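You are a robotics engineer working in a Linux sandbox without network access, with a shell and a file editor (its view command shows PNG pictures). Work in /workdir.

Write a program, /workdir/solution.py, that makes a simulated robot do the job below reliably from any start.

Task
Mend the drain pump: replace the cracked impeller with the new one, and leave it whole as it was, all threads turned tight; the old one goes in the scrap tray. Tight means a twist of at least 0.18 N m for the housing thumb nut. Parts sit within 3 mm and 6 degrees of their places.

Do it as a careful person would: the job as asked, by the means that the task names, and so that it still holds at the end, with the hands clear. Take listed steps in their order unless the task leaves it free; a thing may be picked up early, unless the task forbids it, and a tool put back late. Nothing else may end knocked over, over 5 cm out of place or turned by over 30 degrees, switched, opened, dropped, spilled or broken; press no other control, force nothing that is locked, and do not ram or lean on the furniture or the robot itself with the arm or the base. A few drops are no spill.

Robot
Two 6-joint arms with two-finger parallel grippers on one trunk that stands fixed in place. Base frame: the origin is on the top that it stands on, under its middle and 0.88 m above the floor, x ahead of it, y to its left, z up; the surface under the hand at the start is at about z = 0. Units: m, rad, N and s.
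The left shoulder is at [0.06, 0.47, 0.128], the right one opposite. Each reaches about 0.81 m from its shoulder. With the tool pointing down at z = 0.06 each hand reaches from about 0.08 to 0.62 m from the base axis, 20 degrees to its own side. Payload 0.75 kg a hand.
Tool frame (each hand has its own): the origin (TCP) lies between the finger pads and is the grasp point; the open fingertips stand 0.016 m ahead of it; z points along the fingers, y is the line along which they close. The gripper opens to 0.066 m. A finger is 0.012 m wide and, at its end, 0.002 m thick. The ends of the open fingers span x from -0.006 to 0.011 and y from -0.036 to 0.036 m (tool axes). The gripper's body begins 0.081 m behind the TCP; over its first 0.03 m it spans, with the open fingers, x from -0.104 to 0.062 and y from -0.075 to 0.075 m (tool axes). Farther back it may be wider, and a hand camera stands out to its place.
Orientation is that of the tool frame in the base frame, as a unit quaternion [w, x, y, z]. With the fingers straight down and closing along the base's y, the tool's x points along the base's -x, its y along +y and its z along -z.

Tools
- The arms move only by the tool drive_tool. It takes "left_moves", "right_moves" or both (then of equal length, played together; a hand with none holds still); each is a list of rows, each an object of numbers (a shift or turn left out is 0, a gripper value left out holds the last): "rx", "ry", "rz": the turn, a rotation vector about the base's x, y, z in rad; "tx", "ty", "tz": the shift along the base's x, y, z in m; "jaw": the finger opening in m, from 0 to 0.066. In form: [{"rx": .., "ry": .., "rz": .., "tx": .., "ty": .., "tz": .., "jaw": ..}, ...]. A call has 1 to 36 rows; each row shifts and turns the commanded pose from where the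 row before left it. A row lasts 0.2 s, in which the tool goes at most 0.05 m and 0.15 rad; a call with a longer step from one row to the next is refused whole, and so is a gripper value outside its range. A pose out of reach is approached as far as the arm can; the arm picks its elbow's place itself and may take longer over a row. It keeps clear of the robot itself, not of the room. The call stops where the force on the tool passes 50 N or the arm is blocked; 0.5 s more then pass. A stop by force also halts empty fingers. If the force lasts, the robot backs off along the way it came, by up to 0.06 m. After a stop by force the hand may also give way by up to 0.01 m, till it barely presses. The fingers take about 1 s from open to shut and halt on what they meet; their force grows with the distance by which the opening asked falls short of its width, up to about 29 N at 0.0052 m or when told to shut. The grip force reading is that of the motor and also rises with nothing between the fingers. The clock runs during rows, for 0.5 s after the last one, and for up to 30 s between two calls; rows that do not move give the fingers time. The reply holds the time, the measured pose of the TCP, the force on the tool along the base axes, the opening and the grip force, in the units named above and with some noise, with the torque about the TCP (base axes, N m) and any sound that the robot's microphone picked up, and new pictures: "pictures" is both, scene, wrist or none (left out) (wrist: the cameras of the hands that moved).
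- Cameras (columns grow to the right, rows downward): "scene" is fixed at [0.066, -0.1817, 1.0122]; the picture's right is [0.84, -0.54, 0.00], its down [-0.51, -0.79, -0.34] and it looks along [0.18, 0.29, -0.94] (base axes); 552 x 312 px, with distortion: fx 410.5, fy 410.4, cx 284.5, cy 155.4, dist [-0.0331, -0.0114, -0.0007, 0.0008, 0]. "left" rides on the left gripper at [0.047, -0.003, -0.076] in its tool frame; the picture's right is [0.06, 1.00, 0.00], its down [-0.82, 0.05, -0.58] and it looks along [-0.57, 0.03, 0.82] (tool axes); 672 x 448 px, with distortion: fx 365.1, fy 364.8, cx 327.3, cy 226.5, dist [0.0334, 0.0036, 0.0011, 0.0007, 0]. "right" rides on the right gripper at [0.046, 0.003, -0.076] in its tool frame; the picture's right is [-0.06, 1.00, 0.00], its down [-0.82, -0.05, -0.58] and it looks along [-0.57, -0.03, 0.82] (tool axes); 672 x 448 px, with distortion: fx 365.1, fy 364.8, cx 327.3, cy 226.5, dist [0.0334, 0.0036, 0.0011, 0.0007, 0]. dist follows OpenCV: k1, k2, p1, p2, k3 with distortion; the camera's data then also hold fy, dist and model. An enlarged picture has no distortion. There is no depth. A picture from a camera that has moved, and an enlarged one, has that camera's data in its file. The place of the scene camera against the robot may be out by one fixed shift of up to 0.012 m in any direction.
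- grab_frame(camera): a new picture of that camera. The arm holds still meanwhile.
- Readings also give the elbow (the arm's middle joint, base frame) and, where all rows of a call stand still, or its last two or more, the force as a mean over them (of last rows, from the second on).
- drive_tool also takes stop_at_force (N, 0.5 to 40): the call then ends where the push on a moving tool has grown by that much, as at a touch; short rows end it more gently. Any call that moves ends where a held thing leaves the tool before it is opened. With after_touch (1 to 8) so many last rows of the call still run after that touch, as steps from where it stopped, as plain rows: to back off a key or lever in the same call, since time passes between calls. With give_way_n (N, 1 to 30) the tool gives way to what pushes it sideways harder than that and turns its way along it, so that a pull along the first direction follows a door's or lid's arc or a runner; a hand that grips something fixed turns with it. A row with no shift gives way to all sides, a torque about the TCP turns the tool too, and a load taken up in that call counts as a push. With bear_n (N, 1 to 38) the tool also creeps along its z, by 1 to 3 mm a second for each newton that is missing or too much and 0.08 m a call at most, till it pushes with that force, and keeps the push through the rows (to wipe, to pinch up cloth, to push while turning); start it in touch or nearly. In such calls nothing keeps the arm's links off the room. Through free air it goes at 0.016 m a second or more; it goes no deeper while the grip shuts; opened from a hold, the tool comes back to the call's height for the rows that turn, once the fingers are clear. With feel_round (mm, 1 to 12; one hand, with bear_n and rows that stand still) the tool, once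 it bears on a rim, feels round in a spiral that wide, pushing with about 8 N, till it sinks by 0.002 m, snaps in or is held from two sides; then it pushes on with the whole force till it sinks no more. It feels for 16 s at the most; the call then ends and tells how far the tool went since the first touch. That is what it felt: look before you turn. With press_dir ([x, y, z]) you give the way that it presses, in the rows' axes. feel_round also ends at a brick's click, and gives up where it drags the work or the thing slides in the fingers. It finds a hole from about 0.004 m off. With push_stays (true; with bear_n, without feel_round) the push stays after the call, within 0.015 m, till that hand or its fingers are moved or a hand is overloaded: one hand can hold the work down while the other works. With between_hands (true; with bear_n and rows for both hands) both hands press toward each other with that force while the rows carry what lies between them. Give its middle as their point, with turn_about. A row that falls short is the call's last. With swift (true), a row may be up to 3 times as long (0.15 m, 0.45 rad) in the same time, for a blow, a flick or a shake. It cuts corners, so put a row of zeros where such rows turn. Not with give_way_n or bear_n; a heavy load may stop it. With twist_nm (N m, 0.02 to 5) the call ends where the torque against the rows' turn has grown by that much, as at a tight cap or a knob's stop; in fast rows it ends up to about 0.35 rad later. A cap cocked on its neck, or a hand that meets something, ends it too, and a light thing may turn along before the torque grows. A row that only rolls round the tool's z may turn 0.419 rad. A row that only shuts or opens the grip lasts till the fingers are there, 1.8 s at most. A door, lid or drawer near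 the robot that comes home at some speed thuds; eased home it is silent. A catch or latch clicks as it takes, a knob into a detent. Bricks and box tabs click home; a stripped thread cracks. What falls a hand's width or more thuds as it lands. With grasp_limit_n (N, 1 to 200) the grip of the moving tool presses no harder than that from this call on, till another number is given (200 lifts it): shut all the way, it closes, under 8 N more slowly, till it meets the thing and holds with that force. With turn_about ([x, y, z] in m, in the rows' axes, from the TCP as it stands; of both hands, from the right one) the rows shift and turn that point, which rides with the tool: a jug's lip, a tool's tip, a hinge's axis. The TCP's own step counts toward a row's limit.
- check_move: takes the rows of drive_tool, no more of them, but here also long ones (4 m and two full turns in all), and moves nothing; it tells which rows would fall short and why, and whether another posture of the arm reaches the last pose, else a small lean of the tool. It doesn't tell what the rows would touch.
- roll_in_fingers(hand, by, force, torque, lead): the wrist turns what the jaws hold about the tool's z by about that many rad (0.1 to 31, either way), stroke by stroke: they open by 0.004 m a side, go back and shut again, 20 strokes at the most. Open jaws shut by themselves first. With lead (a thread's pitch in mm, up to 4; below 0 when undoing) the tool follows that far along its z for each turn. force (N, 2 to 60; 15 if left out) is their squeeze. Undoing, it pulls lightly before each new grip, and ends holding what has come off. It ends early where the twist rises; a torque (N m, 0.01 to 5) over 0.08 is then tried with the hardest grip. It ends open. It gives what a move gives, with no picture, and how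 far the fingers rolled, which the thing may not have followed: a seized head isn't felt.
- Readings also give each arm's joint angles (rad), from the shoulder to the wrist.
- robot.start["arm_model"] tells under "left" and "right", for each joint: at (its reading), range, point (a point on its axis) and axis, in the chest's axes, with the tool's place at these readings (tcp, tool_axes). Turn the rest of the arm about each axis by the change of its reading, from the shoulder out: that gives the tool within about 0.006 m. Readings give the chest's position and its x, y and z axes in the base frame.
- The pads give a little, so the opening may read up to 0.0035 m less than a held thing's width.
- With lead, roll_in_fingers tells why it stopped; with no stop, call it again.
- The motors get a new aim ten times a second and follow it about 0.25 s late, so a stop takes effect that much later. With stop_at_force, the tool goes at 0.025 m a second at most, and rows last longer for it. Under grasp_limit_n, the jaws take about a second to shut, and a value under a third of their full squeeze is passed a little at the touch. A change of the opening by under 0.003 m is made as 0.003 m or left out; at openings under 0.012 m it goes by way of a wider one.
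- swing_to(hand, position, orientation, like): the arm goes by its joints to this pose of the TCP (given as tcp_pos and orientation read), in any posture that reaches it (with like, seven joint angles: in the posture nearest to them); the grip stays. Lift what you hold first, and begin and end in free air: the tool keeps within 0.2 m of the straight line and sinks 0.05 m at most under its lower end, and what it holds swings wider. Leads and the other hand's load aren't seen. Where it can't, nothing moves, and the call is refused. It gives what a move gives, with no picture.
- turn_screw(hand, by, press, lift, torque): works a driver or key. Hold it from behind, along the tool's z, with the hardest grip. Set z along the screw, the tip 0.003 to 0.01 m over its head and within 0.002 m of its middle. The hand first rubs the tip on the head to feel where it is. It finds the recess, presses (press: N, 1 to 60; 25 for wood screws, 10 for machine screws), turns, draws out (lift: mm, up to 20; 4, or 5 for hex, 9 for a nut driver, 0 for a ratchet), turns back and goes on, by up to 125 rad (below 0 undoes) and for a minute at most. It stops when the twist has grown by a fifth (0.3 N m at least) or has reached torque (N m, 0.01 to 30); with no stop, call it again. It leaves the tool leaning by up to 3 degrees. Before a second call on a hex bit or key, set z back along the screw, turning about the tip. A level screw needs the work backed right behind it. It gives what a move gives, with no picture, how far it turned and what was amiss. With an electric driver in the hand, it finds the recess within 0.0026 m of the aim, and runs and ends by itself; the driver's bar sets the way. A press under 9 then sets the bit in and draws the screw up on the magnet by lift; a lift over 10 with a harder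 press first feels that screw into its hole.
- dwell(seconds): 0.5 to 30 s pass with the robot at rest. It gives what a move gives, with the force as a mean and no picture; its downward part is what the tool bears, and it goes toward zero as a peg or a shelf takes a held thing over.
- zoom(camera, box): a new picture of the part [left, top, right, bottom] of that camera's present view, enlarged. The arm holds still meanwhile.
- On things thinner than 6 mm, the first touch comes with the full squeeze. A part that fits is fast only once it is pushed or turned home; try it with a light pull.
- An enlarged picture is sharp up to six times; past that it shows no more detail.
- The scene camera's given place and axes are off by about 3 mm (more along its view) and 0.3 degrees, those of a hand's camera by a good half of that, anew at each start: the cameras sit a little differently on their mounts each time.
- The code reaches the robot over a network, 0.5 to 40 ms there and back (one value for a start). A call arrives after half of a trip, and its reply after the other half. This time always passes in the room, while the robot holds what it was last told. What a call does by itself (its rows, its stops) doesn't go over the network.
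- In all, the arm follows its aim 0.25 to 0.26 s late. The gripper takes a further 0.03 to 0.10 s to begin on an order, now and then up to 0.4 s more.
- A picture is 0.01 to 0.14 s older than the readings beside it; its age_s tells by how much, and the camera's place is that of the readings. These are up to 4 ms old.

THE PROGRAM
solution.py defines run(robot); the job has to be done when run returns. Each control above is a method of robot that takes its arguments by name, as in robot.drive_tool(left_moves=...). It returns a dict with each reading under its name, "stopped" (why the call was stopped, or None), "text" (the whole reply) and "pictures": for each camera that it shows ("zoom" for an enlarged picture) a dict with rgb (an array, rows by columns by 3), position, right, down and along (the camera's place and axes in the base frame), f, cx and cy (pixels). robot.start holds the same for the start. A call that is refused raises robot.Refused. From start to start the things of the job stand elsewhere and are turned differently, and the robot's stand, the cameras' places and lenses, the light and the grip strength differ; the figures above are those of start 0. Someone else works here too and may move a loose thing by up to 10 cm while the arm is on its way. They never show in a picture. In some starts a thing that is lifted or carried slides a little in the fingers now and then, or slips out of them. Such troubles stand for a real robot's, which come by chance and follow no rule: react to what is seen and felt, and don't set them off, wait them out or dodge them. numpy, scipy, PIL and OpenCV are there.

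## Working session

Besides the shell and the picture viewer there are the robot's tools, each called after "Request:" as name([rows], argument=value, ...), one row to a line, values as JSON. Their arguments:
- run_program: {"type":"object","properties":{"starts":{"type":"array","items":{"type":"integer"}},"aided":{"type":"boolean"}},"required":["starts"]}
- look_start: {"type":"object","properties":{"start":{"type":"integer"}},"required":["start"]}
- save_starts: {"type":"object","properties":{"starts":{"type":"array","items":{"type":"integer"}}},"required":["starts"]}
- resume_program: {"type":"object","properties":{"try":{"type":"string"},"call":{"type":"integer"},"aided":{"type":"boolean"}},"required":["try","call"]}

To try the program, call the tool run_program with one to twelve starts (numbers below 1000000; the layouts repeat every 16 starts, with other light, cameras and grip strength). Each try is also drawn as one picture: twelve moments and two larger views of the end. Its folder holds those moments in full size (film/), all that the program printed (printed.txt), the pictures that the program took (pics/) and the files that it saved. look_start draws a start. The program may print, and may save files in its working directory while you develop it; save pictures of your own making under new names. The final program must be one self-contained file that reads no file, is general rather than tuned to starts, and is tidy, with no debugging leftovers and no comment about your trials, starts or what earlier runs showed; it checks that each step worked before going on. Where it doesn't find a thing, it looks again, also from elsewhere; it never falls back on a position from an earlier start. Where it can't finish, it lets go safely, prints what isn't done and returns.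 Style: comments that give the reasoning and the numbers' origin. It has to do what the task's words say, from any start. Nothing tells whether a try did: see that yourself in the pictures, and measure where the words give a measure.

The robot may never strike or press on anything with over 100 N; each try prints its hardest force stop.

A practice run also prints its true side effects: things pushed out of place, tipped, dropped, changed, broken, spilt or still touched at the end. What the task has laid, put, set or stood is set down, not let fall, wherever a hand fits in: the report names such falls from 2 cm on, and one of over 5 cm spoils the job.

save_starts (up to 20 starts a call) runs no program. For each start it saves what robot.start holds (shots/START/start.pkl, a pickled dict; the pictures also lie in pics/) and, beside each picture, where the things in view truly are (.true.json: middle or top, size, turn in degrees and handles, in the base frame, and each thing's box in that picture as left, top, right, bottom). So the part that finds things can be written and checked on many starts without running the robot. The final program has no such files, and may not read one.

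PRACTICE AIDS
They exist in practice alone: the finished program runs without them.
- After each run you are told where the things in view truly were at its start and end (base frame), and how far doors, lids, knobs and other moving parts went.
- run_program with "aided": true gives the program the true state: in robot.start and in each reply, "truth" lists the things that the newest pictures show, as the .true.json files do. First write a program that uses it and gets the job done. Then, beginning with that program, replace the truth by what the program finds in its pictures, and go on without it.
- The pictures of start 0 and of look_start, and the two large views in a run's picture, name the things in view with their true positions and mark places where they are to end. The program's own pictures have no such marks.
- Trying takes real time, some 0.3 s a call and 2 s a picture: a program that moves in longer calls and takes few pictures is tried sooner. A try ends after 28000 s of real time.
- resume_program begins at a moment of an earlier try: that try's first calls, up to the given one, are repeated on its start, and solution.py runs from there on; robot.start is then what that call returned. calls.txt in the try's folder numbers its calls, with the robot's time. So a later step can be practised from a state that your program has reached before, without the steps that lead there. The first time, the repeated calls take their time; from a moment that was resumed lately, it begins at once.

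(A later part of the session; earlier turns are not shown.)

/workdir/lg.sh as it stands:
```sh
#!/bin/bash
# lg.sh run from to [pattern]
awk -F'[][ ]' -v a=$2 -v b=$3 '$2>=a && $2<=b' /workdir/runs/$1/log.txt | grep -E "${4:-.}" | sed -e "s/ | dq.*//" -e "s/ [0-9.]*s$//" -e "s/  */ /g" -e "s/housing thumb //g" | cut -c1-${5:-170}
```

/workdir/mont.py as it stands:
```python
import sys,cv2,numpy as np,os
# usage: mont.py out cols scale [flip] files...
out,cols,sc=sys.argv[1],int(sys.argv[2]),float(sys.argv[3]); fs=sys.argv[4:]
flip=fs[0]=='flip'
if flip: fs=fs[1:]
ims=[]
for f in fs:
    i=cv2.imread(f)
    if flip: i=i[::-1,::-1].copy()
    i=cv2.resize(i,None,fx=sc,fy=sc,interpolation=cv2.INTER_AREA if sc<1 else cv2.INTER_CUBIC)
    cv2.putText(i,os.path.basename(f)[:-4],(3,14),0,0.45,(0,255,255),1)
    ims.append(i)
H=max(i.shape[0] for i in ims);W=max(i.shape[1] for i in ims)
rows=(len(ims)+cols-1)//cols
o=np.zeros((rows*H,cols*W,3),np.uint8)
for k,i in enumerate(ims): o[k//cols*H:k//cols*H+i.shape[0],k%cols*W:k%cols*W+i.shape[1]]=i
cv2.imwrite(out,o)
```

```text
truly, at the end (base frame, m): pump housing middle [0.23, 0.068, 0.12], turned -87.0 degrees; new impeller middle [0.251, 0.07, 0.108], turned -87.0 degrees; housing thumb nut middle [0.248, 0.117, 0.103], turned -153.0 degrees; housing thumb nut middle [0.253, 0.023, 0.103], turned -176.0 degrees; cracked impeller middle [0.276, -0.092, 0.023], turned -77.0 degrees; drainer scrap top [0.274, -0.089, 0.011], turned -87.0 degrees; wash card middle [0.277, -0.519, -0.004], turned -172.0 degrees; wash card middle [0.407, -0.503, -0.004], turned -95.0 degrees; ticket printer switch middle [0.506, -0.489, 0.073], turned to 40.0 degrees (shut 0.0, open 40.0); print key middle [0.546, -0.445, 0.094], slid to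 -0.0 (shut 0.0, open 0.003); scrap tray middle [0.274, -0.089, 0.02], turned -87.0 degrees; token counter switch middle [0.515, -0.199, 0.024], turned to -0.0 degrees (shut 0.0, open 40.0); drain pump motor middle [0.251, 0.07, 0.059], turned -87.0 degrees; ticket printer lid middle [0.621, -0.441, 0.096], turned to -0.0 degrees (shut 0.0, open 100.0); counter zero key middle [0.52, -0.164, 0.028], slid to -0.0 (shut 0.0, open 0.003); drain pump leaflet middle [0.598, 0.219, 0.128], turned -87.0 degrees
truly, parts that move: counter zero key slides from 0 (shut) to 3 (open) mm: -0 at the start, -0 to -0 on the way, -0 at the end; token counter switch turns from 0 (shut) to 40 (open) degrees: -0 at the start, -0 to -0 on the way, -0 at the end; token counter weighing pan slides from -2 (shut) to 24 (open) mm: 0 at the start, 0 to 0 on the way, 0 at the end; ticket printer switch turns from 0 (shut) to 40 (open) degrees: 40 at the start, 40 to 40 on the way, 40 at the end; print key slides from 0 (shut) to 3 (open) mm: -0 at the start, -0 to -0 on the way, -0 at the end; ticket printer lid turns from 0 (shut) to 100 (open) degrees: -0 at the start, -0 to -0 on the way, -0 at the end; sealer time dial turns from 0 (shut) to 180 (open) degrees: 0 at the start, 0 to 0 on the way, 0 at the end
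The left thumb nut is down to -0.1 mm and took 0.29 N m.
The right thumb nut is down to 0.7 mm and took 0.35 N m.
The pump is mended.

start 68: the program ran to its end; ended at 1698 s after 1215 calls; force stops 0; side effects: none; picture: runs/039_start68/film.png
truly, at the start (base frame, m): pump housing middle [0.196, 0.082, 0.118], turned -90.0 degrees; new impeller middle [0.326, 0.091, 0.016], turned -139.0 degrees; housing thumb nut middle [0.216, 0.128, 0.101], turned -90.0 degrees; housing thumb nut middle [0.216, 0.034, 0.101], turned -90.0 degrees; drainer scrap top [0.23, -0.079, 0.009], turned -90.0 degrees; ticket printer switch middle [0.437, -0.492, 0.07], turned to 40.0 degrees (shut 0.0, open 40.0); print key middle [0.479, -0.45, 0.091], slid to -0.0 (shut 0.0, open 0.003); drain pump motor middle [0.216, 0.081, 0.057], turned -90.0 degrees; order card middle [0.426, 0.06, 0.534], turned 180.0 degrees; wash card middle [0.337, -0.499, -0.007], turned -98.0 degrees; drain pump work board middle [0.301, 0.041, -0.001], turned -90.0 degrees; ticket printer lid middle [0.554, -0.451, 0.094], turned to -0.0 degrees (shut 0.0, open 100.0); wash card middle [0.207, -0.508, -0.007], turned -175.0 degrees; bag of socks middle [0.536, 0.235, 0.54]; drain pump leaflet middle [0.572, 0.209, 0.125], turned -90.0 degrees; peg tray middle [0.582, 0.087, 0.548], turned -90.0 degrees
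truly, at the end (base frame, m): pump housing middle [0.196, 0.081, 0.118], turned -90.0 degrees; housing thumb nut middle [0.217, 0.128, 0.101], turned -177.0 degrees; housing thumb nut middle [0.216, 0.034, 0.101], turned 163.0 degrees; cracked impeller middle [0.234, -0.089, 0.02], turned -83.0 degrees; drainer scrap top [0.23, -0.077, 0.009], turned -90.0 degrees; ticket printer switch middle [0.437, -0.492, 0.07], turned to 40.0 degrees (shut 0.0, open 40.0); print key middle [0.479, -0.45, 0.091], slid to -0.0 (shut 0.0, open 0.003); wash card middle [0.337, -0.499, -0.007], turned -98.0 degrees; wash card middle [0.207, -0.508, -0.007], turned -175.0 degrees; ticket printer lid middle [0.554, -0.451, 0.094], turned to -0.0 degrees (shut 0.0, open 100.0); ticket roll middle [0.555, -0.451, 0.056], turned 90.0 degrees; token counter switch middle [0.464, -0.203, 0.022], turned to -0.0 degrees (shut 0.0, open 40.0); sealer time dial middle [0.511, 0.549, 0.02], turned to 120.0 degrees (shut 0.0, open 180.0); drain pump motor middle [0.216, 0.081, 0.057], turned -91.0 degrees; counter zero key middle [0.471, -0.168, 0.026], slid to -0.0 (shut 0.0, open 0.003); drain pump leaflet middle [0.572, 0.209, 0.125], turned -90.0 degrees
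truly, parts that move: ticket printer switch turns from 0 (shut) to 40 (open) degrees: 40 at the start, 40 to 40 on the way, 40 at the end; print key slides from 0 (shut) to 3 (open) mm: -0 at the start, -0 to -0 on the way, -0 at the end; ticket printer lid turns from 0 (shut) to 100 (open) degrees: -0 at the start, -0 to -0 on the way, -0 at the end; token counter switch turns from 0 (shut) to 40 (open) degrees: -0 at the start, -0 to -0 on the way, -0 at the end; counter zero key slides from 0 (shut) to 3 (open) mm: -0 at the start, -0 to -0 on the way, -0 at the end; token counter weighing pan slides from -2 (shut) to 24 (open) mm: 0 at the start, 0 to 0 on the way, 0 at the end; sealer time dial turns from 0 (shut) to 180 (open) degrees: 120 at the start, 120 to 120 on the way, 120 at the end
The left thumb nut is down to -0.1 mm and took 0.33 N m.
The right thumb nut is down to 0.7 mm and took 0.29 N m.
The pump is mended.

start 69: the program ran to its end; ended at 1786 s after 1319 calls; force stops 0; side effects: none; picture: runs/039_start69/film.png
truly, at the start (base frame, m): pump housing middle [0.255, 0.011, 0.118], turned -92.0 degrees; new impeller middle [0.414, 0.139, 0.016], turned 135.0 degrees; housing thumb nut middle [0.277, 0.057, 0.101], turned -92.0 degrees; housing thumb nut middle [0.274, -0.037, 0.101], turned -92.0 degrees; cracked impeller middle [0.275, 0.01, 0.105], turned -92.0 degrees; drainer scrap top [0.285, -0.15, 0.009], turned -92.0 degrees; drain pump motor middle [0.275, 0.01, 0.057], turned -92.0 degrees; scrap tray middle [0.285, -0.15, 0.017], turned -92.0 degrees; drain pump work board middle [0.359, -0.032, -0.001], turned -92.0 degrees; order card middle [0.484, -0.016, 0.534], turned 178.0 degrees; sponge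 middle [0.489, -0.147, 0.549]; counter zero key middle [0.524, -0.246, 0.026], slid to -0.0 (shut 0.0, open 0.003); token counter switch middle [0.516, -0.281, 0.022], turned to -0.0 degrees (shut 0.0, open 40.0); bag of socks middle [0.595, 0.153, 0.542]; token counter weighing pan middle [0.603, -0.23, 0.078], slid to 0.0 (shut -0.002, open 0.024); ink pad middle [0.635, -0.137, 0.541], turned -86.0 degrees
truly, at the end (base frame, m): pump housing middle [0.255, 0.011, 0.118], turned -92.0 degrees; new impeller middle [0.275, 0.01, 0.105], turned 89.0 degrees; housing thumb nut middle [0.277, 0.057, 0.101], turned -19.0 degrees; housing thumb nut middle [0.274, -0.037, 0.101], turned -160.0 degrees; cracked impeller middle [0.288, -0.146, 0.02], turned -121.0 degrees; drainer scrap top [0.285, -0.15, 0.009], turned -92.0 degrees; wash card middle [0.251, -0.579, -0.007], turned -177.0 degrees; scrap tray middle [0.285, -0.15, 0.017], turned -92.0 degrees; print key middle [0.525, -0.528, 0.091], slid to -0.0 (shut 0.0, open 0.003); ticket printer switch middle [0.482, -0.569, 0.07], turned to 40.0 degrees (shut 0.0, open 40.0); wash card middle [0.382, -0.573, -0.007], turned -100.0 degrees; token counter switch middle [0.516, -0.281, 0.022], turned to -0.0 degrees (shut 0.0, open 40.0); counter zero key middle [0.524, -0.246, 0.026], slid to -0.0 (shut 0.0, open 0.003); weighing tray middle [0.291, 0.67, -0.001], turned -92.0 degrees; ticket printer lid middle [0.6, -0.53, 0.094], turned to -0.0 degrees (shut 0.0, open 100.0); sealer time dial middle [0.581, 0.471, 0.02], turned to 60.0 degrees (shut 0.0, open 180.0)
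truly, parts that move: counter zero key slides from 0 (shut) to 3 (open) mm: -0 at the start, -0 to -0 on the way, -0 at the end; token counter switch turns from 0 (shut) to 40 (open) degrees: -0 at the start, -0 to -0 on the way, -0 at the end; token counter weighing pan slides from -2 (shut) to 24 (open) mm: 0 at the start, 0 to 0 on the way, 0 at the end; print key slides from 0 (shut) to 3 (open) mm: -0 at the start, -0 to -0 on the way, -0 at the end; ticket printer switch turns from 0 (shut) to 40 (open) degrees: 40 at the start, 40 to 40 on the way, 40 at the end; ticket printer lid turns from 0 (shut) to 100 (open) degrees: -0 at the start, -0 to -0 on the way, -0 at the end; sealer time dial turns from 0 (shut) to 180 (open) degrees: 60 at the start, 60 to 60 on the way, 60 at the end; sealer arm turns from 0 (shut) to 20 (open) degrees: -0 at the start, -0 to -0 on the way, -0 at the end
The left thumb nut is down to 0.2 mm and took 0.29 N m.
The right thumb nut is down to 0.4 mm and took 0.33 N m.
The pump is mended.

start 70: the program ran to its end; ended at 1743 s after 1265 calls; force stops 0; side effects: none; picture: runs/039_start70/film.png
truly, at the start (base frame, m): pump housing middle [0.253, 0.039, 0.118], turned -87.0 degrees; new impeller middle [0.425, 0.195, 0.017], turned -103.0 degrees; housing thumb nut middle [0.271, 0.087, 0.101], turned -87.0 degrees; housing thumb nut middle [0.275, -0.007, 0.101], turned -87.0 degrees; cracked impeller middle [0.273, 0.04, 0.106], turned -87.0 degrees; drainer scrap top [0.296, -0.119, 0.009], turned -87.0 degrees; drain pump motor middle [0.273, 0.04, 0.057], turned -87.0 degrees; scrap tray middle [0.296, -0.119, 0.018], turned -87.0 degrees; drain pump work board middle [0.36, 0.004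, -0.001], turned -87.0 degrees; order card middle [0.484, 0.031, 0.535], turned -177.0 degrees; sponge middle [0.501, -0.105, 0.549]; bag of socks middle [0.58, 0.209, 0.542]; counter zero key middle [0.542, -0.194, 0.026], slid to -0.0 (shut 0.0, open 0.003); drain pump leaflet middle [0.623, 0.216, 0.126], turned -85.0 degrees; token counter switch middle [0.537, -0.23, 0.022], turned to -0.0 degrees (shut 0.0, open 40.0); face towel middle [0.559, 0.453, 0.536], its own corners [[0.409, 0.594, 0.536], [0.416, 0.323, 0.536], [0.692, 0.322, 0.536], [0.686, 0.593, 0.536]], 100% lying open
truly, at the end (base frame, m): pump housing middle [0.252, 0.04, 0.118], turned -87.0 degrees; housing thumb nut middle [0.271, 0.087, 0.101], turned -98.0 degrees; housing thumb nut middle [0.275, -0.007, 0.101], turned -175.0 degrees; cracked impeller middle [0.297, -0.117, 0.021], turned -117.0 degrees; drainer scrap top [0.296, -0.119, 0.009], turned -87.0 degrees; wash card middle [0.298, -0.549, -0.006], turned -172.0 degrees; wash card middle [0.428, -0.533, -0.006], turned -95.0 degrees; ticket printer switch middle [0.527, -0.52, 0.071], turned to 40.0 degrees (shut 0.0, open 40.0); print key middle [0.567, -0.476, 0.092], slid to -0.0 (shut 0.0, open 0.003); scrap tray middle [0.296, -0.119, 0.018], turned -87.0 degrees; token counter switch middle [0.537, -0.23, 0.022], turned to -0.0 degrees (shut 0.0, open 40.0); sealer time dial middle [0.54, 0.524, 0.02], turned to 60.0 degrees (shut 0.0, open 180.0); coin dish middle [0.514, -0.496, 0.539], turned -85.0 degrees; ticket printer lid middle [0.642, -0.472, 0.094], turned to -0.0 degrees (shut 0.0, open 100.0); drain pump motor middle [0.273, 0.04, 0.057], turned -87.0 degrees; drain pump leaflet middle [0.623, 0.216, 0.126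], turned -85.0 degrees
truly, parts that move: counter zero key slides from 0 (shut) to 3 (open) mm: -0 at the start, -0 to -0 on the way, -0 at the end; token counter switch turns from 0 (shut) to 40 (open) degrees: -0 at the start, -0 to -0 on the way, -0 at the end; print key slides from 0 (shut) to 3 (open) mm: -0 at the start, -0 to -0 on the way, -0 at the end; ticket printer lid turns from 0 (shut) to 100 (open) degrees: -0 at the start, -0 to -0 on the way, -0 at the end; sealer time dial turns from 0 (shut) to 180 (open) degrees: 60 at the start, 60 to 60 on the way, 60 at the end; token counter weighing pan slides from -2 (shut) to 24 (open) mm: 0 at the start, 0 to 0 on the way, 0 at the end; sealer arm turns from 0 (shut) to 20 (open) degrees: -0 at the start, -0 to -0 on the way, -0 at the end; ticket printer switch turns from 0 (shut) to 40 (open) degrees: 40 at the start, 40 to 40 on the way, 40 at the end
The left thumb nut is down to 0.7 mm and took 0.43 N m.
The right thumb nut is down to 0.0 mm and took 0.31 N m.
The pump is mended.

start 71: the program ran to its end; ended at 1712 s after 1232 calls; force stops 0; side effects: none; picture: runs/039_start71/film.png
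truly, at the start (base frame, m): pump housing middle [0.258, 0.001, 0.125], turned -89.0 degrees; new impeller middle [0.462, 0.13, 0.023], turned 72.0 degrees; housing thumb nut middle [0.277, 0.049, 0.108], turned -89.0 degrees; housing thumb nut middle [0.279, -0.045, 0.108], turned -89.0 degrees; cracked impeller middle [0.278, 0.002, 0.113], turned -89.0 degrees; drainer scrap top [0.297, -0.158, 0.016], turned -89.0 degrees; drain pump motor middle [0.278, 0.002, 0.064], turned -89.0 degrees; scrap tray middle [0.297, -0.158, 0.024], turned -89.0 degrees; drain pump work board middle [0.364, -0.036, 0.006], turned -89.0 degrees; order card middle [0.488, -0.014, 0.541], turned -179.0 degrees; sponge middle [0.496, -0.143, 0.556]; counter zero key middle [0.54, -0.24, 0.033], slid to -0.0 (shut 0.0, open 0.003); token counter switch middle [0.534, -0.276, 0.029], turned to -0.0 degrees (shut 0.0, open 40.0); drain pump leaflet middle [0.63, 0.14, 0.133], turned -89.0 degrees; token counter weighing pan middle [0.618, -0.221, 0.085], slid to 0.0 (shut -0.002, open 0.024); folded tea towel middle [0.585, -0.301, 0.548], turned -88.0 degrees
truly, at the end (base frame, m): pump housing middle [0.258, 0.001, 0.125], turned -89.0 degrees; new impeller middle [0.278, 0.002, 0.113], turned 32.0 degrees; housing thumb nut middle [0.277, 0.049, 0.108], turned -135.0 degrees; housing thumb nut middle [0.279, -0.045, 0.108], turned -158.0 degrees; cracked impeller middle [0.296, -0.158, 0.027], turned -139.0 degrees; drainer scrap top [0.297, -0.158, 0.016], turned -89.0 degrees; wash card middle [0.287, -0.588, 0.001], turned -174.0 degrees; scrap tray middle [0.297, -0.158, 0.024], turned -89.0 degrees; ticket printer switch middle [0.516, -0.565, 0.078], turned to 40.0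 degrees (shut 0.0, open 40.0); print key middle [0.557, -0.522, 0.098], slid to -0.0 (shut 0.0, open 0.003); token counter switch middle [0.534, -0.276, 0.029], turned to -0.0 degrees (shut 0.0, open 40.0); sealer time dial middle [0.558, 0.478, 0.027], turned to 180.0 degrees (shut 0.0, open 180.0); weighing tray middle [0.258, 0.661, 0.006], turned -89.0 degrees; counter zero key middle [0.54, -0.24, 0.033], slid to -0.0 (shut 0.0, open 0.003); ticket printer lid middle [0.632, -0.52, 0.101], turned to -0.0 degrees (shut 0.0, open 100.0); token counter weighing pan middle [0.618, -0.221, 0.085], slid to 0.0 (shut -0.002, open 0.024)
truly, parts that move: counter zero key slides from 0 (shut) to 3 (open) mm: -0 at the start, -0 to -0 on the way, -0 at the end; token counter switch turns from 0 (shut) to 40 (open) degrees: -0 at the start, -0 to -0 on the way, -0 at the end; token counter weighing pan slides from -2 (shut) to 24 (open) mm: 0 at the start, 0 to 0 on the way, 0 at the end; ticket printer switch turns from 0 (shut) to 40 (open) degrees: 40 at the start, 40 to 40 on the way, 40 at the end; print key slides from 0 (shut) to 3 (open) mm: -0 at the start, -0 to -0 on the way, -0 at the end; ticket printer lid turns from 0 (shut) to 100 (open) degrees: -0 at the start, -0 to -0 on the way, -0 at the end; sealer time dial turns from 0 (shut) to 180 (open) degrees: 180 at the start, 180 to 180 on the way, 180 at the end; sealer arm turns from 0 (shut) to 20 (open) degrees: -0 at the start, -0 to -0 on the way, -0 at the end
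Setback: the new impeller is not where it was.
The left thumb nut is down to 0.1 mm and took 0.29 N m.
The right thumb nut is down to 0.5 mm and took 0.36 N m.
The pump is mended.

start 72: the program ran to its end; ended at 1763 s after 1278 calls; force stops 0; side effects: none; picture: runs/039_start72/film.png
truly, at the start (base frame, m): pump housing middle [0.253, 0.009, 0.121], turned -92.0 degrees; new impeller middle [0.448, 0.142, 0.02], turned -83.0 degrees; housing thumb nut middle [0.275, 0.055, 0.104], turned -92.0 degrees; housing thumb nut middle [0.271, -0.039, 0.104], turned -92.0 degrees; cracked impeller middle [0.273, 0.008, 0.109], turned -92.0 degrees; drainer scrap top [0.282, -0.152, 0.012], turned -92.0 degrees; drain pump motor middle [0.273, 0.008, 0.06], turned -92.0 degrees; scrap tray middle [0.282, -0.152, 0.021], turned -92.0 degrees; drain pump work board middle [0.357, -0.035, 0.002], turned -92.0 degrees; order card middle [0.482, -0.019, 0.538], turned 178.0 degrees; counter zero key middle [0.52, -0.249, 0.029], slid to -0.0 (shut 0.0, open 0.003); token counter switch middle [0.512, -0.284, 0.026], turned to -0.0 degrees (shut 0.0, open 40.0); bag of socks middle [0.594, 0.15, 0.545]; token counter weighing pan middle [0.599, -0.234, 0.082], slid to 0.0 (shut -0.002, open 0.024); drain pump leaflet middle [0.64, 0.145, 0.129], turned -92.0 degrees
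truly, at the end (base frame, m): pump housing middle [0.252, 0.008, 0.121], turned -92.0 degrees; housing thumb nut middle [0.275, 0.055, 0.104], turned -136.0 degrees; housing thumb nut middle [0.271, -0.039, 0.104], turned 180.0 degrees; cracked impeller middle [0.282, -0.15, 0.024], turned -123.0 degrees; drainer scrap top [0.282, -0.152, 0.012], turned -92.0 degrees; scrap tray middle [0.282, -0.152, 0.021], turned -92.0 degrees; wash card middle [0.246, -0.581, -0.003], turned -177.0 degrees; print key middle [0.521, -0.531, 0.095], slid to -0.0 (shut 0.0, open 0.003); ticket printer switch middle [0.477, -0.572, 0.074], turned to 40.0 degrees (shut 0.0, open 40.0); wash card middle [0.377, -0.576, -0.003], turned -100.0 degrees; token counter switch middle [0.512, -0.284, 0.026], turned to -0.0 degrees (shut 0.0, open 40.0); counter zero key middle [0.52, -0.249, 0.029], slid to -0.0 (shut 0.0, open 0.003); sealer time dial middle [0.581, 0.467, 0.023], turned to 120.0 degrees (shut 0.0, open 180.0); ticket printer lid middle [0.596, -0.534, 0.097], turned to -0.0 degrees (shut 0.0, open 100.0); token counter weighing pan middle [0.599, -0.234, 0.082], slid to 0.0 (shut -0.002, open 0.024); ticket roll middle [0.596, -0.534, 0.06], turned 88.0 degrees
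truly, parts that move: counter zero key slides from 0 (shut) to 3 (open) mm: -0 at the start, -0 to -0 on the way, -0 at the end; token counter switch turns from 0 (shut) to 40 (open) degrees: -0 at the start, -0 to -0 on the way, -0 at the end; token counter weighing pan slides from -2 (shut) to 24 (open) mm: 0 at the start, 0 to 0 on the way, 0 at the end; ticket printer lid turns from 0 (shut) to 100 (open) degrees: -0 at the start, -0 to -0 on the way, -0 at the end; sealer time dial turns from 0 (shut) to 180 (open) degrees: 120 at the start, 120 to 120 on the way, 120 at the end; print key slides from 0 (shut) to 3 (open) mm: -0 at the start, -0 to -0 on the way, -0 at the end; sealer arm turns from 0 (shut) to 20 (open) degrees: -0 at the start, -0 to -0 on the way, -0 at the end; ticket printer switch turns from 0 (shut) to 40 (open) degrees: 40 at the start, 40 to 40 on the way, 40 at the end
Setback: the housing is not where it was.
The left thumb nut is down to -0.1 mm and took 0.29 N m.
The right thumb nut is down to 0.9 mm and took 0.30 N m.
The pump is mended.

start 73: the program ran to its end; ended at 1719 s after 1188 calls; force stops 0; side effects: none; picture: runs/039_start73/film.png
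truly, at the start (base frame, m): pump housing middle [0.233, 0.067, 0.118], turned -90.0 degrees; new impeller middle [0.269, 0.194, 0.016], turned 160.0 degrees; housing thumb nut middle [0.253, 0.114, 0.1], turned -90.0 degrees; housing thumb nut middle [0.253, 0.02, 0.1], turned -90.0 degrees; drainer scrap top [0.268, -0.093, 0.009], turned -90.0 degrees; ticket printer switch middle [0.478, -0.505, 0.07], turned to 40.0 degrees (shut 0.0, open 40.0); print key middle [0.52, -0.463, 0.091], slid to -0.0 (shut 0.0, open 0.003); wash card middle [0.248, -0.523, -0.007], turned -175.0 degrees; wash card middle [0.378, -0.513, -0.007], turned -98.0 degrees; drain pump motor middle [0.253, 0.067, 0.057], turned -90.0 degrees; order card middle [0.462, 0.039, 0.534], turned -178.0 degrees; ticket printer lid middle [0.595, -0.463, 0.093], turned to -0.0 degrees (shut 0.0, open 100.0); drain pump leaflet middle [0.614, 0.174, 0.125], turned -90.0 degrees; drain pump work board middle [0.338, 0.027, -0.001], turned -90.0 degrees; clothes peg jaw middle [0.569, 0.077, 0.541], turned to -0.0 degrees (shut 0.0, open 16.0); folded tea towel middle [0.553, -0.243, 0.541], turned -89.0 degrees
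truly, at the end (base frame, m): pump housing middle [0.232, 0.065, 0.117], turned -90.0 degrees; housing thumb nut middle [0.252, 0.113, 0.1], turned -118.0 degrees; housing thumb nut middle [0.253, 0.019, 0.1], turned -100.0 degrees; cracked impeller middle [0.271, -0.093, 0.02], turned -122.0 degrees; drainer scrap top [0.268, -0.093, 0.009], turned -90.0 degrees; wash card middle [0.248, -0.523, -0.007], turned -175.0 degrees; ticket printer switch middle [0.478, -0.505, 0.07], turned to 40.0 degrees (shut 0.0, open 40.0); wash card middle [0.378, -0.513, -0.007], turned -98.0 degrees; print key middle [0.52, -0.463, 0.091], slid to -0.0 (shut 0.0, open 0.003); token counter switch middle [0.503, -0.216, 0.022], turned to -0.0 degrees (shut 0.0, open 40.0); scrap tray middle [0.268, -0.093, 0.017], turned -90.0 degrees; ticket printer lid middle [0.595, -0.463, 0.093], turned to -0.0 degrees (shut 0.0, open 100.0); counter zero key middle [0.51, -0.181, 0.026], slid to -0.0 (shut 0.0, open 0.003); sealer time dial middle [0.544, 0.537, 0.02], turned to 60.0 degrees (shut 0.0, open 180.0); ticket roll middle [0.596, -0.463, 0.056], turned 90.0 degrees; drain pump motor middle [0.252, 0.066, 0.057], turned -90.0 degrees
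truly, parts that move: ticket printer switch turns from 0 (shut) to 40 (open) degrees: 40 at the start, 40 to 40 on the way, 40 at the end; print key slides from 0 (shut) to 3 (open) mm: -0 at the start, -0 to -0 on the way, -0 at the end; ticket printer lid turns from 0 (shut) to 100 (open) degrees: -0 at the start, -0 to -0 on the way, -0 at the end; clothes peg jaw turns from 0 (shut) to 16 (open) degrees: -0 at the start, -0 to -0 on the way, -0 at the end; token counter switch turns from 0 (shut) to 40 (open) degrees: -0 at the start, -0 to -0 on the way, -0 at the end; counter zero key slides from 0 (shut) to 3 (open) mm: -0 at the start, -0 to -0 on the way, -0 at the end; token counter weighing pan slides from -2 (shut) to 24 (open) mm: 0 at the start, 0 to 0 on the way, 0 at the end; sealer time dial turns from 0 (shut) to 180 (open) degrees: 60 at the start, 60 to 60 on the way, 60 at the end
The left thumb nut is down to -0.2 mm and took 0.33 N m.
Setback: the right thumb nut is not where it was.
The right thumb nut is down to 0.9 mm and took 0.37 N m.
The pump is mended.

start 74: the program ran to its end; ended at 1815 s after 1307 calls; force stops 0; side effects: none; picture: runs/039_start74/film.png
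truly, at the start (base frame, m): pump housing middle [0.211, 0.053, 0.122], turned -88.0 degrees; new impeller middle [0.272, 0.214, 0.017], turned -141.0 degrees; housing thumb nut middle [0.23, 0.1, 0.105], turned -88.0 degrees; housing thumb nut middle [0.233, 0.006, 0.105], turned -88.0 degrees; large coin middle [0.439, -0.449, 0.542], turned -83.0 degrees; large coin middle [0.439, -0.481, 0.542], turned 5.0 degrees; large coin middle [0.434, -0.516, 0.542], turned 124.0 degrees; large coin middle [0.44, -0.415, 0.542], turned -77.0 degrees; coin dish middle [0.454, -0.484, 0.543], turned -90.0 degrees; large coin middle [0.44, -0.554, 0.542], turned 180.0 degrees; small coin middle [0.469, -0.485, 0.542], turned -111.0 degrees; large coin middle [0.475, -0.453, 0.542], turned -156.0 degrees; large coin middle [0.473, -0.419, 0.542], turned -105.0 degrees; small coin middle [0.471, -0.521, 0.542], turned 139.0 degrees; small coin middle [0.472, -0.551, 0.542], turned 174.0 degrees; drain pump motor middle [0.231, 0.053, 0.061], turned -88.0 degrees
truly, at the end (base frame, m): pump housing middle [0.212, 0.052, 0.122], turned -88.0 degrees; housing thumb nut middle [0.231, 0.1, 0.105], turned 144.0 degrees; housing thumb nut middle [0.233, 0.006, 0.105], turned 162.0 degrees; cracked impeller middle [0.254, -0.104, 0.025], turned -121.0 degrees; drainer scrap top [0.251, -0.106, 0.013], turned -88.0 degrees; ticket printer switch middle [0.473, -0.512, 0.075], turned to 40.0 degrees (shut 0.0, open 40.0); print key middle [0.514, -0.468, 0.095], slid to -0.0 (shut 0.0, open 0.003); wash card middle [0.244, -0.537, -0.002], turned -173.0 degrees; wash card middle [0.374, -0.523, -0.002], turned -96.0 degrees; token counter switch middle [0.489, -0.222, 0.026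], turned to -0.0 degrees (shut 0.0, open 40.0); scrap tray middle [0.251, -0.106, 0.022], turned -88.0 degrees; counter zero key middle [0.495, -0.187, 0.03], slid to -0.0 (shut 0.0, open 0.003); ticket printer lid middle [0.589, -0.466, 0.098], turned to -0.0 degrees (shut 0.0, open 100.0); large coin middle [0.44, -0.415, 0.542], turned -77.0 degrees; large coin middle [0.439, -0.449, 0.542], turned -83.0 degrees; ticket roll middle [0.59, -0.466, 0.061], turned 92.0 degrees
truly, parts that move: ticket printer switch turns from 0 (shut) to 40 (open) degrees: 40 at the start, 40 to 40 on the way, 40 at the end; print key slides from 0 (shut) to 3 (open) mm: -0 at the start, -0 to -0 on the way, -0 at the end; token counter switch turns from 0 (shut) to 40 (open) degrees: -0 at the start, -0 to -0 on the way, -0 at the end; ticket printer lid turns from 0 (shut) to 100 (open) degrees: -0 at the start, -0 to -0 on the way, -0 at the end; token counter weighing pan slides from -2 (shut) to 24 (open) mm: 0 at the start, 0 to 0 on the way, 0 at the end; sealer arm turns from 0 (shut) to 20 (open) degrees: -0 at the start, -0 to -0 on the way, -0 at the end; counter zero key slides from 0 (shut) to 3 (open) mm: -0 at the start, -0 to -0 on the way, -0 at the end
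The left thumb nut is down to -0.3 mm and took 0.33 N m.
The right thumb nut is down to 1.0 mm and took 0.35 N m.
The pump is mended.

start 75: the program ran to its end; ended at 1822 s after 1302 calls; force stops 0; side effects: none; picture: runs/039_start75/film.png
truly, at the start (base frame, m): pump housing middle [0.236, 0.051, 0.116], turned -85.0 degrees; new impeller middle [0.323, 0.2, 0.015], turned 55.0 degrees; housing thumb nut middle [0.253, 0.1, 0.099], turned -85.0 degrees; housing thumb nut middle [0.26, 0.006, 0.099], turned -85.0 degrees; cracked impeller middle [0.257, 0.053, 0.104], turned -85.0 degrees; drainer scrap top [0.248, -0.093, 0.007], turned -2.0 degrees; scrap tray middle [0.248, -0.093, 0.016], turned -2.0 degrees; drain pump motor middle [0.257, 0.053, 0.055], turned -85.0 degrees; drain pump work board middle [0.345, 0.02, -0.003], turned -85.0 degrees; order card middle [0.468, 0.05, 0.533], turned -175.0 degrees; sponge middle [0.491, -0.082, 0.548]; drain pump leaflet middle [0.6, 0.211, 0.124], turned -85.0 degrees; counter zero key middle [0.532, -0.174, 0.024], slid to -0.0 (shut 0.0, open 0.003); token counter switch middle [0.528, -0.209, 0.021], turned to -0.0 degrees (shut 0.0, open 40.0); token counter weighing pan middle [0.609, -0.15, 0.077], slid to 0.0 (shut -0.002, open 0.024); ink pad middle [0.638, -0.038, 0.539], turned -84.0 degrees
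truly, at the end (base frame, m): pump housing middle [0.236, 0.05, 0.116], turned -86.0 degrees; new impeller middle [0.256, 0.053, 0.104], turned 34.0 degrees; housing thumb nut middle [0.253, 0.099, 0.099], turned -172.0 degrees; housing thumb nut middle [0.26, 0.006, 0.099], turned 146.0 degrees; cracked impeller middle [0.25, -0.091, 0.019], turned -112.0 degrees; drainer scrap top [0.248, -0.093, 0.007], turned -2.0 degrees; wash card middle [0.298, -0.536, -0.008], turned -170.0 degrees; wash card middle [0.427, -0.515, -0.008], turned -93.0 degrees; ticket printer switch middle [0.526, -0.499, 0.069], turned to 40.0 degrees (shut 0.0, open 40.0); print key middle [0.565, -0.454, 0.09], slid to -0.0 (shut 0.0, open 0.003); sealer time dial middle [0.51, 0.545, 0.018], turned to 120.0 degrees (shut 0.0, open 180.0); scrap tray middle [0.248, -0.093, 0.016], turned -2.0 degrees; token counter switch middle [0.528, -0.209, 0.021], turned to -0.0 degrees (shut 0.0, open 40.0); drain pump motor middle [0.256, 0.053, 0.055], turned -86.0 degrees; counter zero key middle [0.532, -0.174, 0.024], slid to -0.0 (shut 0.0, open 0.003); ticket printer lid middle [0.64, -0.448, 0.092], turned to -0.0 degrees (shut 0.0, open 100.0)
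truly, parts that move: counter zero key slides from 0 (shut) to 3 (open) mm: -0 at the start, -0 to -0 on the way, -0 at the end; token counter switch turns from 0 (shut) to 40 (open) degrees: -0 at the start, -0 to -0 on the way, -0 at the end; token counter weighing pan slides from -2 (shut) to 24 (open) mm: 0 at the start, 0 to 0 on the way, 0 at the end; ticket printer switch turns from 0 (shut) to 40 (open) degrees: 40 at the start, 40 to 40 on the way, 40 at the end; print key slides from 0 (shut) to 3 (open) mm: -0 at the start, -0 to -0 on the way, -0 at the end; ticket printer lid turns from 0 (shut) to 100 (open) degrees: -0 at the start, -0 to -0 on the way, -0 at the end; sealer time dial turns from 0 (shut) to 180 (open) degrees: 120 at the start, 120 to 120 on the way, 120 at the end
The left thumb nut is down to -0.3 mm and took 0.29 N m.
Setback: the right thumb nut is not where it was.
The right thumb nut is down to 0.9 mm and took 0.29 N m.
The pump is mended.
```

```bash
cd /workdir && cat runs/039_*/log.txt | grep TEXT | sed -e 's/^[^#]*## TEXT //' -e 's/[-0-9.]\+/#/g' | sort | uniq -c | sort -rn | head -20; cat runs/039_*/log.txt | grep heard | sed -e 's/^[^#]*## //' -e 's/[-0-9.]\+/#/g' | sort | uniq -c; n=$(grep -m1 Setback runs/039_start64/log.txt | sed 's/\[\([0-9]*\) .*/\1/'); ./lg.sh 039_start64 $((n-22)) $((n+75)) "fit|##|PRINT" 150 | head -70
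```

```text
     60 taken
     60 right joints allow a turn about the tool's z of: [#, #]
     60 left joints allow a turn about the tool's z of: [#, #]
     60 # times; it has an f, cx and cy of its own
     12 heard: pop
     12 heard: snap
[584 927] fit v146 housing 0.86 [408.7 393.8 -0.2] yaw 0.3 tilt 0.6 
[585 929] ## grip housing 0.0304
[592 938] fit v147 housing 0.88 [408.3 389.9 27.2] yaw 0.5 tilt 0.4 
[592 938] ## hold housing [ -4. 0.3 -58.8] yaw -17.5 tilt 0.3
[599 948] fit v148 pump 0.93 [245.5 54.4 94.2] yaw 0.2 tilt 0.0 flat
[602 951] fit v149 pump 0.88 [246.7 57.3 94.2] yaw 0.6 tilt 0.0 flat
[603 951] fit v150 housing 0.40 [249.4 57.5 124. ] yaw 2.0 tilt 3.3 
[604 951] fit v151 housing 0.42 [249.5 57.5 124. ] yaw 1.9 tilt 3.4 
[604 951] PRINT Setback: the housing is not clearly seen in the fingers.
[617 970] ## lower True [ -1.8 -1. -40.5] [-0.1 0.7 -0.1] 9.2
[621 974] ## plan housing left [412. 395. 69.] yaw 18 lean 1 | [250. 59. 152.] yaw 18 lean 0 |
[624 976] fit v152 housing 0.91 [414. 395.5 -1.1] yaw 2.6 tilt 0.3 
[627 979] fit v153 housing 0.88 [414.1 395.4 -1.1] yaw 2.8 tilt 0.3 
[628 979] fit v154 housing 0.88 [414.1 395.3 -1.1] yaw 2.8 tilt 0.3 
[632 983] fit v155 housing 0.85 [414.2 396.1 -1.2] yaw 3.1 tilt 0.5 
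[633 985] ## grip housing 0.0301
[639 992] fit v156 housing 0.88 [413.8 390.5 22.2] yaw 2.8 tilt 0.3 
[639 992] ## hold housing [ -4.2 0.2 -58.1] yaw -15.6 tilt 1.0
[647 1003] fit v157 pump 0.88 [245.1 54. 94.2] yaw 0.2 tilt 0.0 flat
[651 1007] fit v158 pump 0.87 [247. 57.5 94.2] yaw 0.6 tilt 0.0 flat
[652 1007] fit v159 housing 0.92 [244.9 58.4 124.6] yaw 0.1 tilt 0.1 
[652 1007] ## hold housing [ -4.2 0.2 -57.9] yaw -15.6 tilt 1.0
[653 1007] fit v160 pump 0.87 [246.9 57.7 94.2] yaw 0.5 tilt 0.0 flat
[657 1011] fit v161 pump 0.78 [250.4 58.2 94.2] yaw 1.3 tilt 0.0 flat
[661 1014] fit v162 pump 0.80 [243.9 57.5 94.2] yaw -0.4 tilt 0.0 flat
[664 1016] fit v163 pump 0.82 [246.6 57.8 94.2] yaw 0.5 tilt 0.0 flat
[670 1024] ## lower False [-0.2 0.4 -0.7] [-1. -0.9 -0.2] 0.4
[673 1026] fit v164 housing 0.68 [246.7 58.8 103.3] yaw -7.7 tilt 2.0 
[673 1026] ## hold housing [ -4.2 0.3 -58. ] yaw -23.8 tilt 1.0
[674 1026] fit v165 pump 0.71 [247. 57.5 94.2] yaw 0.4 tilt 0.0 flat
```

```bash
cd /workdir && a=$(grep -m1 "CHECKPOINT 4" runs/039_start68/log.txt | sed 's/\[\([0-9]*\) .*/\1/'); b=$(grep -m1 "CHECKPOINT 5" runs/039_start68/log.txt | sed 's/\[\([0-9]*\) .*/\1/'); ./lg.sh 039_start68 $((b-42)) $b "." 150 | grep -v TEXT
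```

```text
[453 780] ## heard: pop
[453 780] go l [0. 0. 6.] [0. 0. 0.] -> [0.2 0.3 0.3] [ 0.1 -0.1 -0.2] F -3.4 w 0.012
[454 782] go l [0.2 0.3 6.3] [ 0.1 -0.1 -0.2] -> [ 0.4 -0.1 -2.8] [ 0.2 -0. -0.2] F -3.4 w 0.012
[455 783] go l [ 0.4 -0.1 3.2] [ 0.2 -0. -0.2] -> [-0.8 0.1 -1.3] [-0.1 0.1 0.1] F -4.0 w 0.012
[456 784] go l [-0.8 0.1 4.7] [-0.1 0.1 0.1] -> [-0.7 0.4 -2. ] [ 0.1 0. -0.5] F -3.4 w 0.012
[458 785] fit v117 pump 0.94 [217.5 90. 88.7] yaw -0.1 tilt 0.5 level
[458 785] err l [-1.1 2.2 1.1] [ 3.5 -2.1 0.1]
[460 788] go l [ 0. 0. 43.2] [0. 0. 0.] -> [-0.9 -0.1 -3.3] [ 0.2 0.2 -0.3] F -4.2 w 0.012
[462 791] go l [ 1.7 -104.1 -3.3] [0.8 0.3 9.4] -> [2.4 1.7 1.3] [ 0.1 -0.2 0.2] F -3.9 w 0.012
[465 794] go l [ 2.4 1.7 -65.1] [ 0.1 -0.2 0.2] -> [-1. -2.6 2.6] [-0.4 -0.1 0.2] F 1.5 w 0.012
[466 794] fit v118 tray 0.90 [235.8 -71.2 3.8] yaw 0.1 tilt 1.5 
[468 797] go l [ 0. 0. 69.] [0. 0. 0.] -> [-1.1 1.9 7.3] [-0.8 -0.3 -0.3] F -3.7 w 0.012
[470 800] go l [ 13.6 -56. 7.3] [-1.2 -0.4 -0.2] -> [ 1.5 0.9 -3.6] [ 0.3 -0. 0.2] F -5.1 w 0.012
[472 803] go l [ 1.5 0.9 -138.8] [ 0.3 -0. 0.2] -> [ 0.7 0.9 -4.1] [0.4 0.3 0.2] F 2.2 w 0.012
[473 804] go l [ 0.7 0.9 -3. ] [0.4 0.3 0.2] -> [ 1.2 1.3 -2.8] [0.6 0.2 0.1] F -0.6 w 0.012
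[474 805] go l [ 1.2 1.3 -5. ] [0.6 0.2 0.1] -> [ 0.4 1.6 -3.2] [0.6 0.3 0.2] F 0.7 w 0.012
[475 806] go l [ 0.4 1.6 -3. ] [0.6 0.3 0.2] -> [ 0.3 2.2 -2.4] [0.6 0.4 0.1] F 0.3 w 0.012
[476 808] go l [ 0.3 2.2 -5. ] [0.6 0.4 0.1] -> [ 0.9 1.4 -1.8] [0.7 0.1 0.2] F 2.8 w 0.012
[477 809] go l [ 0.9 1.4 -3. ] [0.7 0.1 0.2] -> [-0. 0.5 -2. ] [ 0.3 0.4 -0. ] F 0.2 w 0.012
[478 810] go l [-0. 0.5 -3. ] [ 0.3 0.4 -0. ] -> [-0.1 1.9 -3. ] [0.7 0.3 0. ] F 1.3 w 0.012
[479 811] go l [-0.1 1.9 -5. ] [0.7 0.3 0. ] -> [-0.1 1.1 -3.8] [0.4 0.3 0.1] F 0.1 w 0.012
[480 812] go l [-0.1 1.1 -3. ] [0.4 0.3 0.1] -> [-0. 0.3 -2.5] [0.2 0.3 0.1] F 0.7 w 0.012
[481 813] go l [-0. 0.3 -5. ] [0.2 0.3 0.1] -> [ 1. -0. -0.7] [0.3 0. 0. ] F 1.1 w 0.012
[482 814] go l [ 1. -0. -3.] [0.3 0. 0. ] -> [ 0.3 -0.9 -1.8] [0.2 0.2 0.1] F -0.8 w 0.012
[483 816] go l [ 0.3 -0.9 -3. ] [0.2 0.2 0.1] -> [ 0.2 -0.1 -1.5] [0.2 0.3 0.1] F 0.4 w 0.012
[484 817] go l [ 0.2 -0.1 -3. ] [0.2 0.3 0.1] -> [-0. 0.3 -2.5] [0.2 0.3 0.1] F 0.3 w 0.012
[485 818] go l [-0. 0.3 -5. ] [0.2 0.3 0.1] -> [ 1.4 -1.5 0.1] [-0. -0.1 -0.1] F 1.3 w 0.012
[486 819] go l [ 1.4 -1.5 -3. ] [-0. -0.1 -0.1] -> [ 0.9 -0.1 -0.4] [ 0.2 0. -0.1] F -0.2 w 0.012
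[487 820] go l [ 0.9 -0.1 -3. ] [ 0.2 0. -0.1] -> [ 0.7 1.3 -2.8] [ 0.6 0.1 -0.1] F 2.4 w 0.012
[488 821] go l [ 0.7 1.3 -5. ] [ 0.6 0.1 -0.1] -> [-1.4 3. -5.6] [ 1. 0.6 -0.1] F 2.7 w 0.012
[489 822] go l [-1.4 3. -7. ] [ 1. 0.6 -0.1] -> [-1.3 2.7 -6.3] [ 1. 0.6 -0.1] F 6.6 w 0.012
[490 824] go l [-1.3 2.7 -9. ] [ 1. 0.6 -0.1] -> [-0.9 3.8 -8.7] [ 1.2 0.7 -0. ] F 10.2 w 0.0118
[490 824] ## lower True [ -0.9 3.8 -29.8] [ 1.2 0.7 -0. ] 10.2
[494 829] go l [-3. 13.9 47.9] [0. 0. 0.] -> [-0.3 2.8 -4.8] [0.5 0.5 0.2] F -0.7 w 0.0237
[495 829] fit v119 imp 0.95 [238.2 -79.3 10.1] yaw 7.8 tilt 0.9 
[495 829] ## CHECKPOINT 5 put_on new impeller
[495 829] ## plan new impeller left [330. 100. 38.] yaw 11 lean 0 | [217. 86. 128.] yaw -90 lean 0 |
```

```bash
cd /workdir && python3 mont.py /tmp/m.png 2 1 runs/039_start64/v147.jpg runs/039_start64/v151.jpg runs/039_start64/v164.jpg runs/039_start68/v118.jpg; ./lg.sh 039_start64 674 720 "." 150 | grep -v TEXT | head -50
```

```text
[674 1026] fit v165 pump 0.71 [247. 57.5 94.2] yaw 0.4 tilt 0.0 flat
[674 1026] err l [ 1. 5.1 -0.4] [ 3. -0. -1.9]
[675 1028] go l [ 0.3 -1.3 -3. ] [-1.5 -1.3 8.1] -> [ 1.2 0.4 -1.8] [-0. 0.1 1.7] F 1.1 w 0.0307
[676 1029] go l [ 1.2 0.4 -3. ] [-0. 0.1 1.7] -> [1.2 0.8 0.2] [0.2 0.3 1.4] F -0.8 w 0.0307
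[677 1030] go l [ 1.2 0.8 -3. ] [0.2 0.3 1.4] -> [ 1.1 1.1 -1.3] [0.3 0.2 1.2] F 2.8 w 0.0307
[678 1032] go l [ 1.1 1.1 -3. ] [0.3 0.2 1.2] -> [ 1.1 1.3 -1.3] [0.3 0.2 1.2] F 1.9 w 0.0307
[679 1033] go l [ 1.1 1.3 -3. ] [0.3 0.2 1.2] -> [ 1.3 1.2 -2.4] [0.3 0.2 1.2] F 3.4 w 0.0307
[680 1034] go l [ 1.3 1.2 -5. ] [0.3 0.2 1.2] -> [ 0.8 1.1 -3.8] [0.3 0.2 1. ] F 9.3 w 0.0307
[681 1035] go l [ 0.8 1.1 -3. ] [0.3 0.2 1. ] -> [ 0.8 1.1 -3. ] [0.3 0.2 1. ] F 7.2 w 0.0307
[682 1036] go l [ 0.8 1.1 -5. ] [0.3 0.2 1. ] -> [ 0.8 1.2 -5. ] [0.4 0.2 1. ] F 12.9 w 0.0307
[682 1036] ## lower True [ 0.8 1.2 -3.6] [0.4 0.2 1. ] 12.9
[685 1038] fit v166 housing 0.91 [247.1 57.3 94. ] yaw 1.9 tilt 0.1 
[685 1038] ## hold housing [ -3. 0.6 -57.8] yaw -21.3 tilt 1.1
[686 1038] fit v167 pump 0.85 [246.8 57.3 94.2] yaw 0.7 tilt 0.0 flat
[686 1038] err l [ 1.2 5.4 -0.4] [ 3. -0.1 -2.1]
[690 1043] go l [-0.7 0.2 30. ] [0. 0. 0.] -> [-1. 0.2 -1.4] [ 0.4 0.2 -0.1] F -3.6 w 0.0426
[690 1043] ## CHECKPOINT 7 fasten left thumb nut
[690 1043] ## plan left thumb nut left [254. 367. 22.] yaw -19 lean 1 | [247. 102. 123.] yaw -90 lean 0 |
[692 1045] go l [ 0. 0. 19.] [0. 0. 0.] -> [0.1 0.2 0.9] [ 0.1 0.1 -0.1] F -3.8 w 0.0426
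[695 1050] go l [ 4.7 308.9 0.9] [ 1.9 1.6 -42. ] -> [-0.8 -0.2 -0.6] [-0.2 0.1 -0.2] F 2.2 w 0.0426
[697 1054] go l [ -0.8 -0.2 -140.9] [-0.2 0.1 -0.2] -> [ 0.3 -0.2 -0.8] [ 0.1 0.1 -0.1] F 1.8 w 0.0426
[698 1054] fit v168 nut 0.00 [247.3 371.8 -0.4] yaw 77.9 tilt 0.5 
[699 1054] fit v169 nut 0.00 [274.7 375.9 -0.4] yaw 77.9 tilt 0.5 
[699 1054] PRINT Setback: the left thumb nut is not where it was.
[703 1058] go l [ 0. 0. 50.] [0. 0. 0.] -> [ 0.9 -0.4 0.7] [-0.3 -0.2 -0. ] F -3.8 w 0.0547
[706 1062] go l [ 0. 0. 89.9] [0. 0. 0.] -> [-0.1 0. -0.3] [ 0.1 -0. -0.2] F -2.4 w 0.0547
[708 1066] go l [-69.8 -38.3 73.8] [-0.7 -0.6 18.6] -> [-0.5 -0.1 1.1] [ 0. -0.1 0.2] F -3.4 w 0.0656
[710 1066] fit v171 nut 0.99 [190.4 342.7 -1.9] yaw 8.1 tilt 8.3 
[712 1069] go l [-30.1 12.6 -66.7] [ 0. -0.1 0.2] -> [ 0.4 0.9 -1. ] [0.2 0.2 0.1] F 3.1 w 0.0656
[713 1069] fit v172 nut 0.83 [186.8 342.4 -0.7] yaw 8.8 tilt 0.0 
[713 1069] fit v172 nut 0.62 [186.8 342.4 17.3] yaw 8.8 tilt 179.9 
[713 1069] ## found left thumb nut [186.8 342.4 -0.7] yaw 8.8 tilt 0.0 []
[713 1069] ## plan left thumb nut left [189. 340. 22.] yaw -41 lean 0 | [247. 102. 123.] yaw -90 lean 0 |
[715 1073] go l [36.1 -1.4 -7.3] [ 0.3 0.1 -41.1] -> [ 0.5 -0.8 -0. ] [-0. -0. 0.1] F -3.5 w 0.0416
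[717 1076] go l [ 0.5 -0.8 -140.6] [-0. -0. 0.1] -> [-0.4 -0.4 -1.7] [-0.1 0.2 0.2] F 3.3 w 0.0416
[718 1076] fit v173 nut 0.89 [189.3 343.7 -0.7] yaw 10.4 tilt 0.6 
[720 1078] go l [ 2.1 0.8 -16.7] [-0.1 0.2 0.2] -> [ 0.2 -0.1 -1. ] [ 0.2 0.4 -0.1] F 2.5 w 0.0416
```

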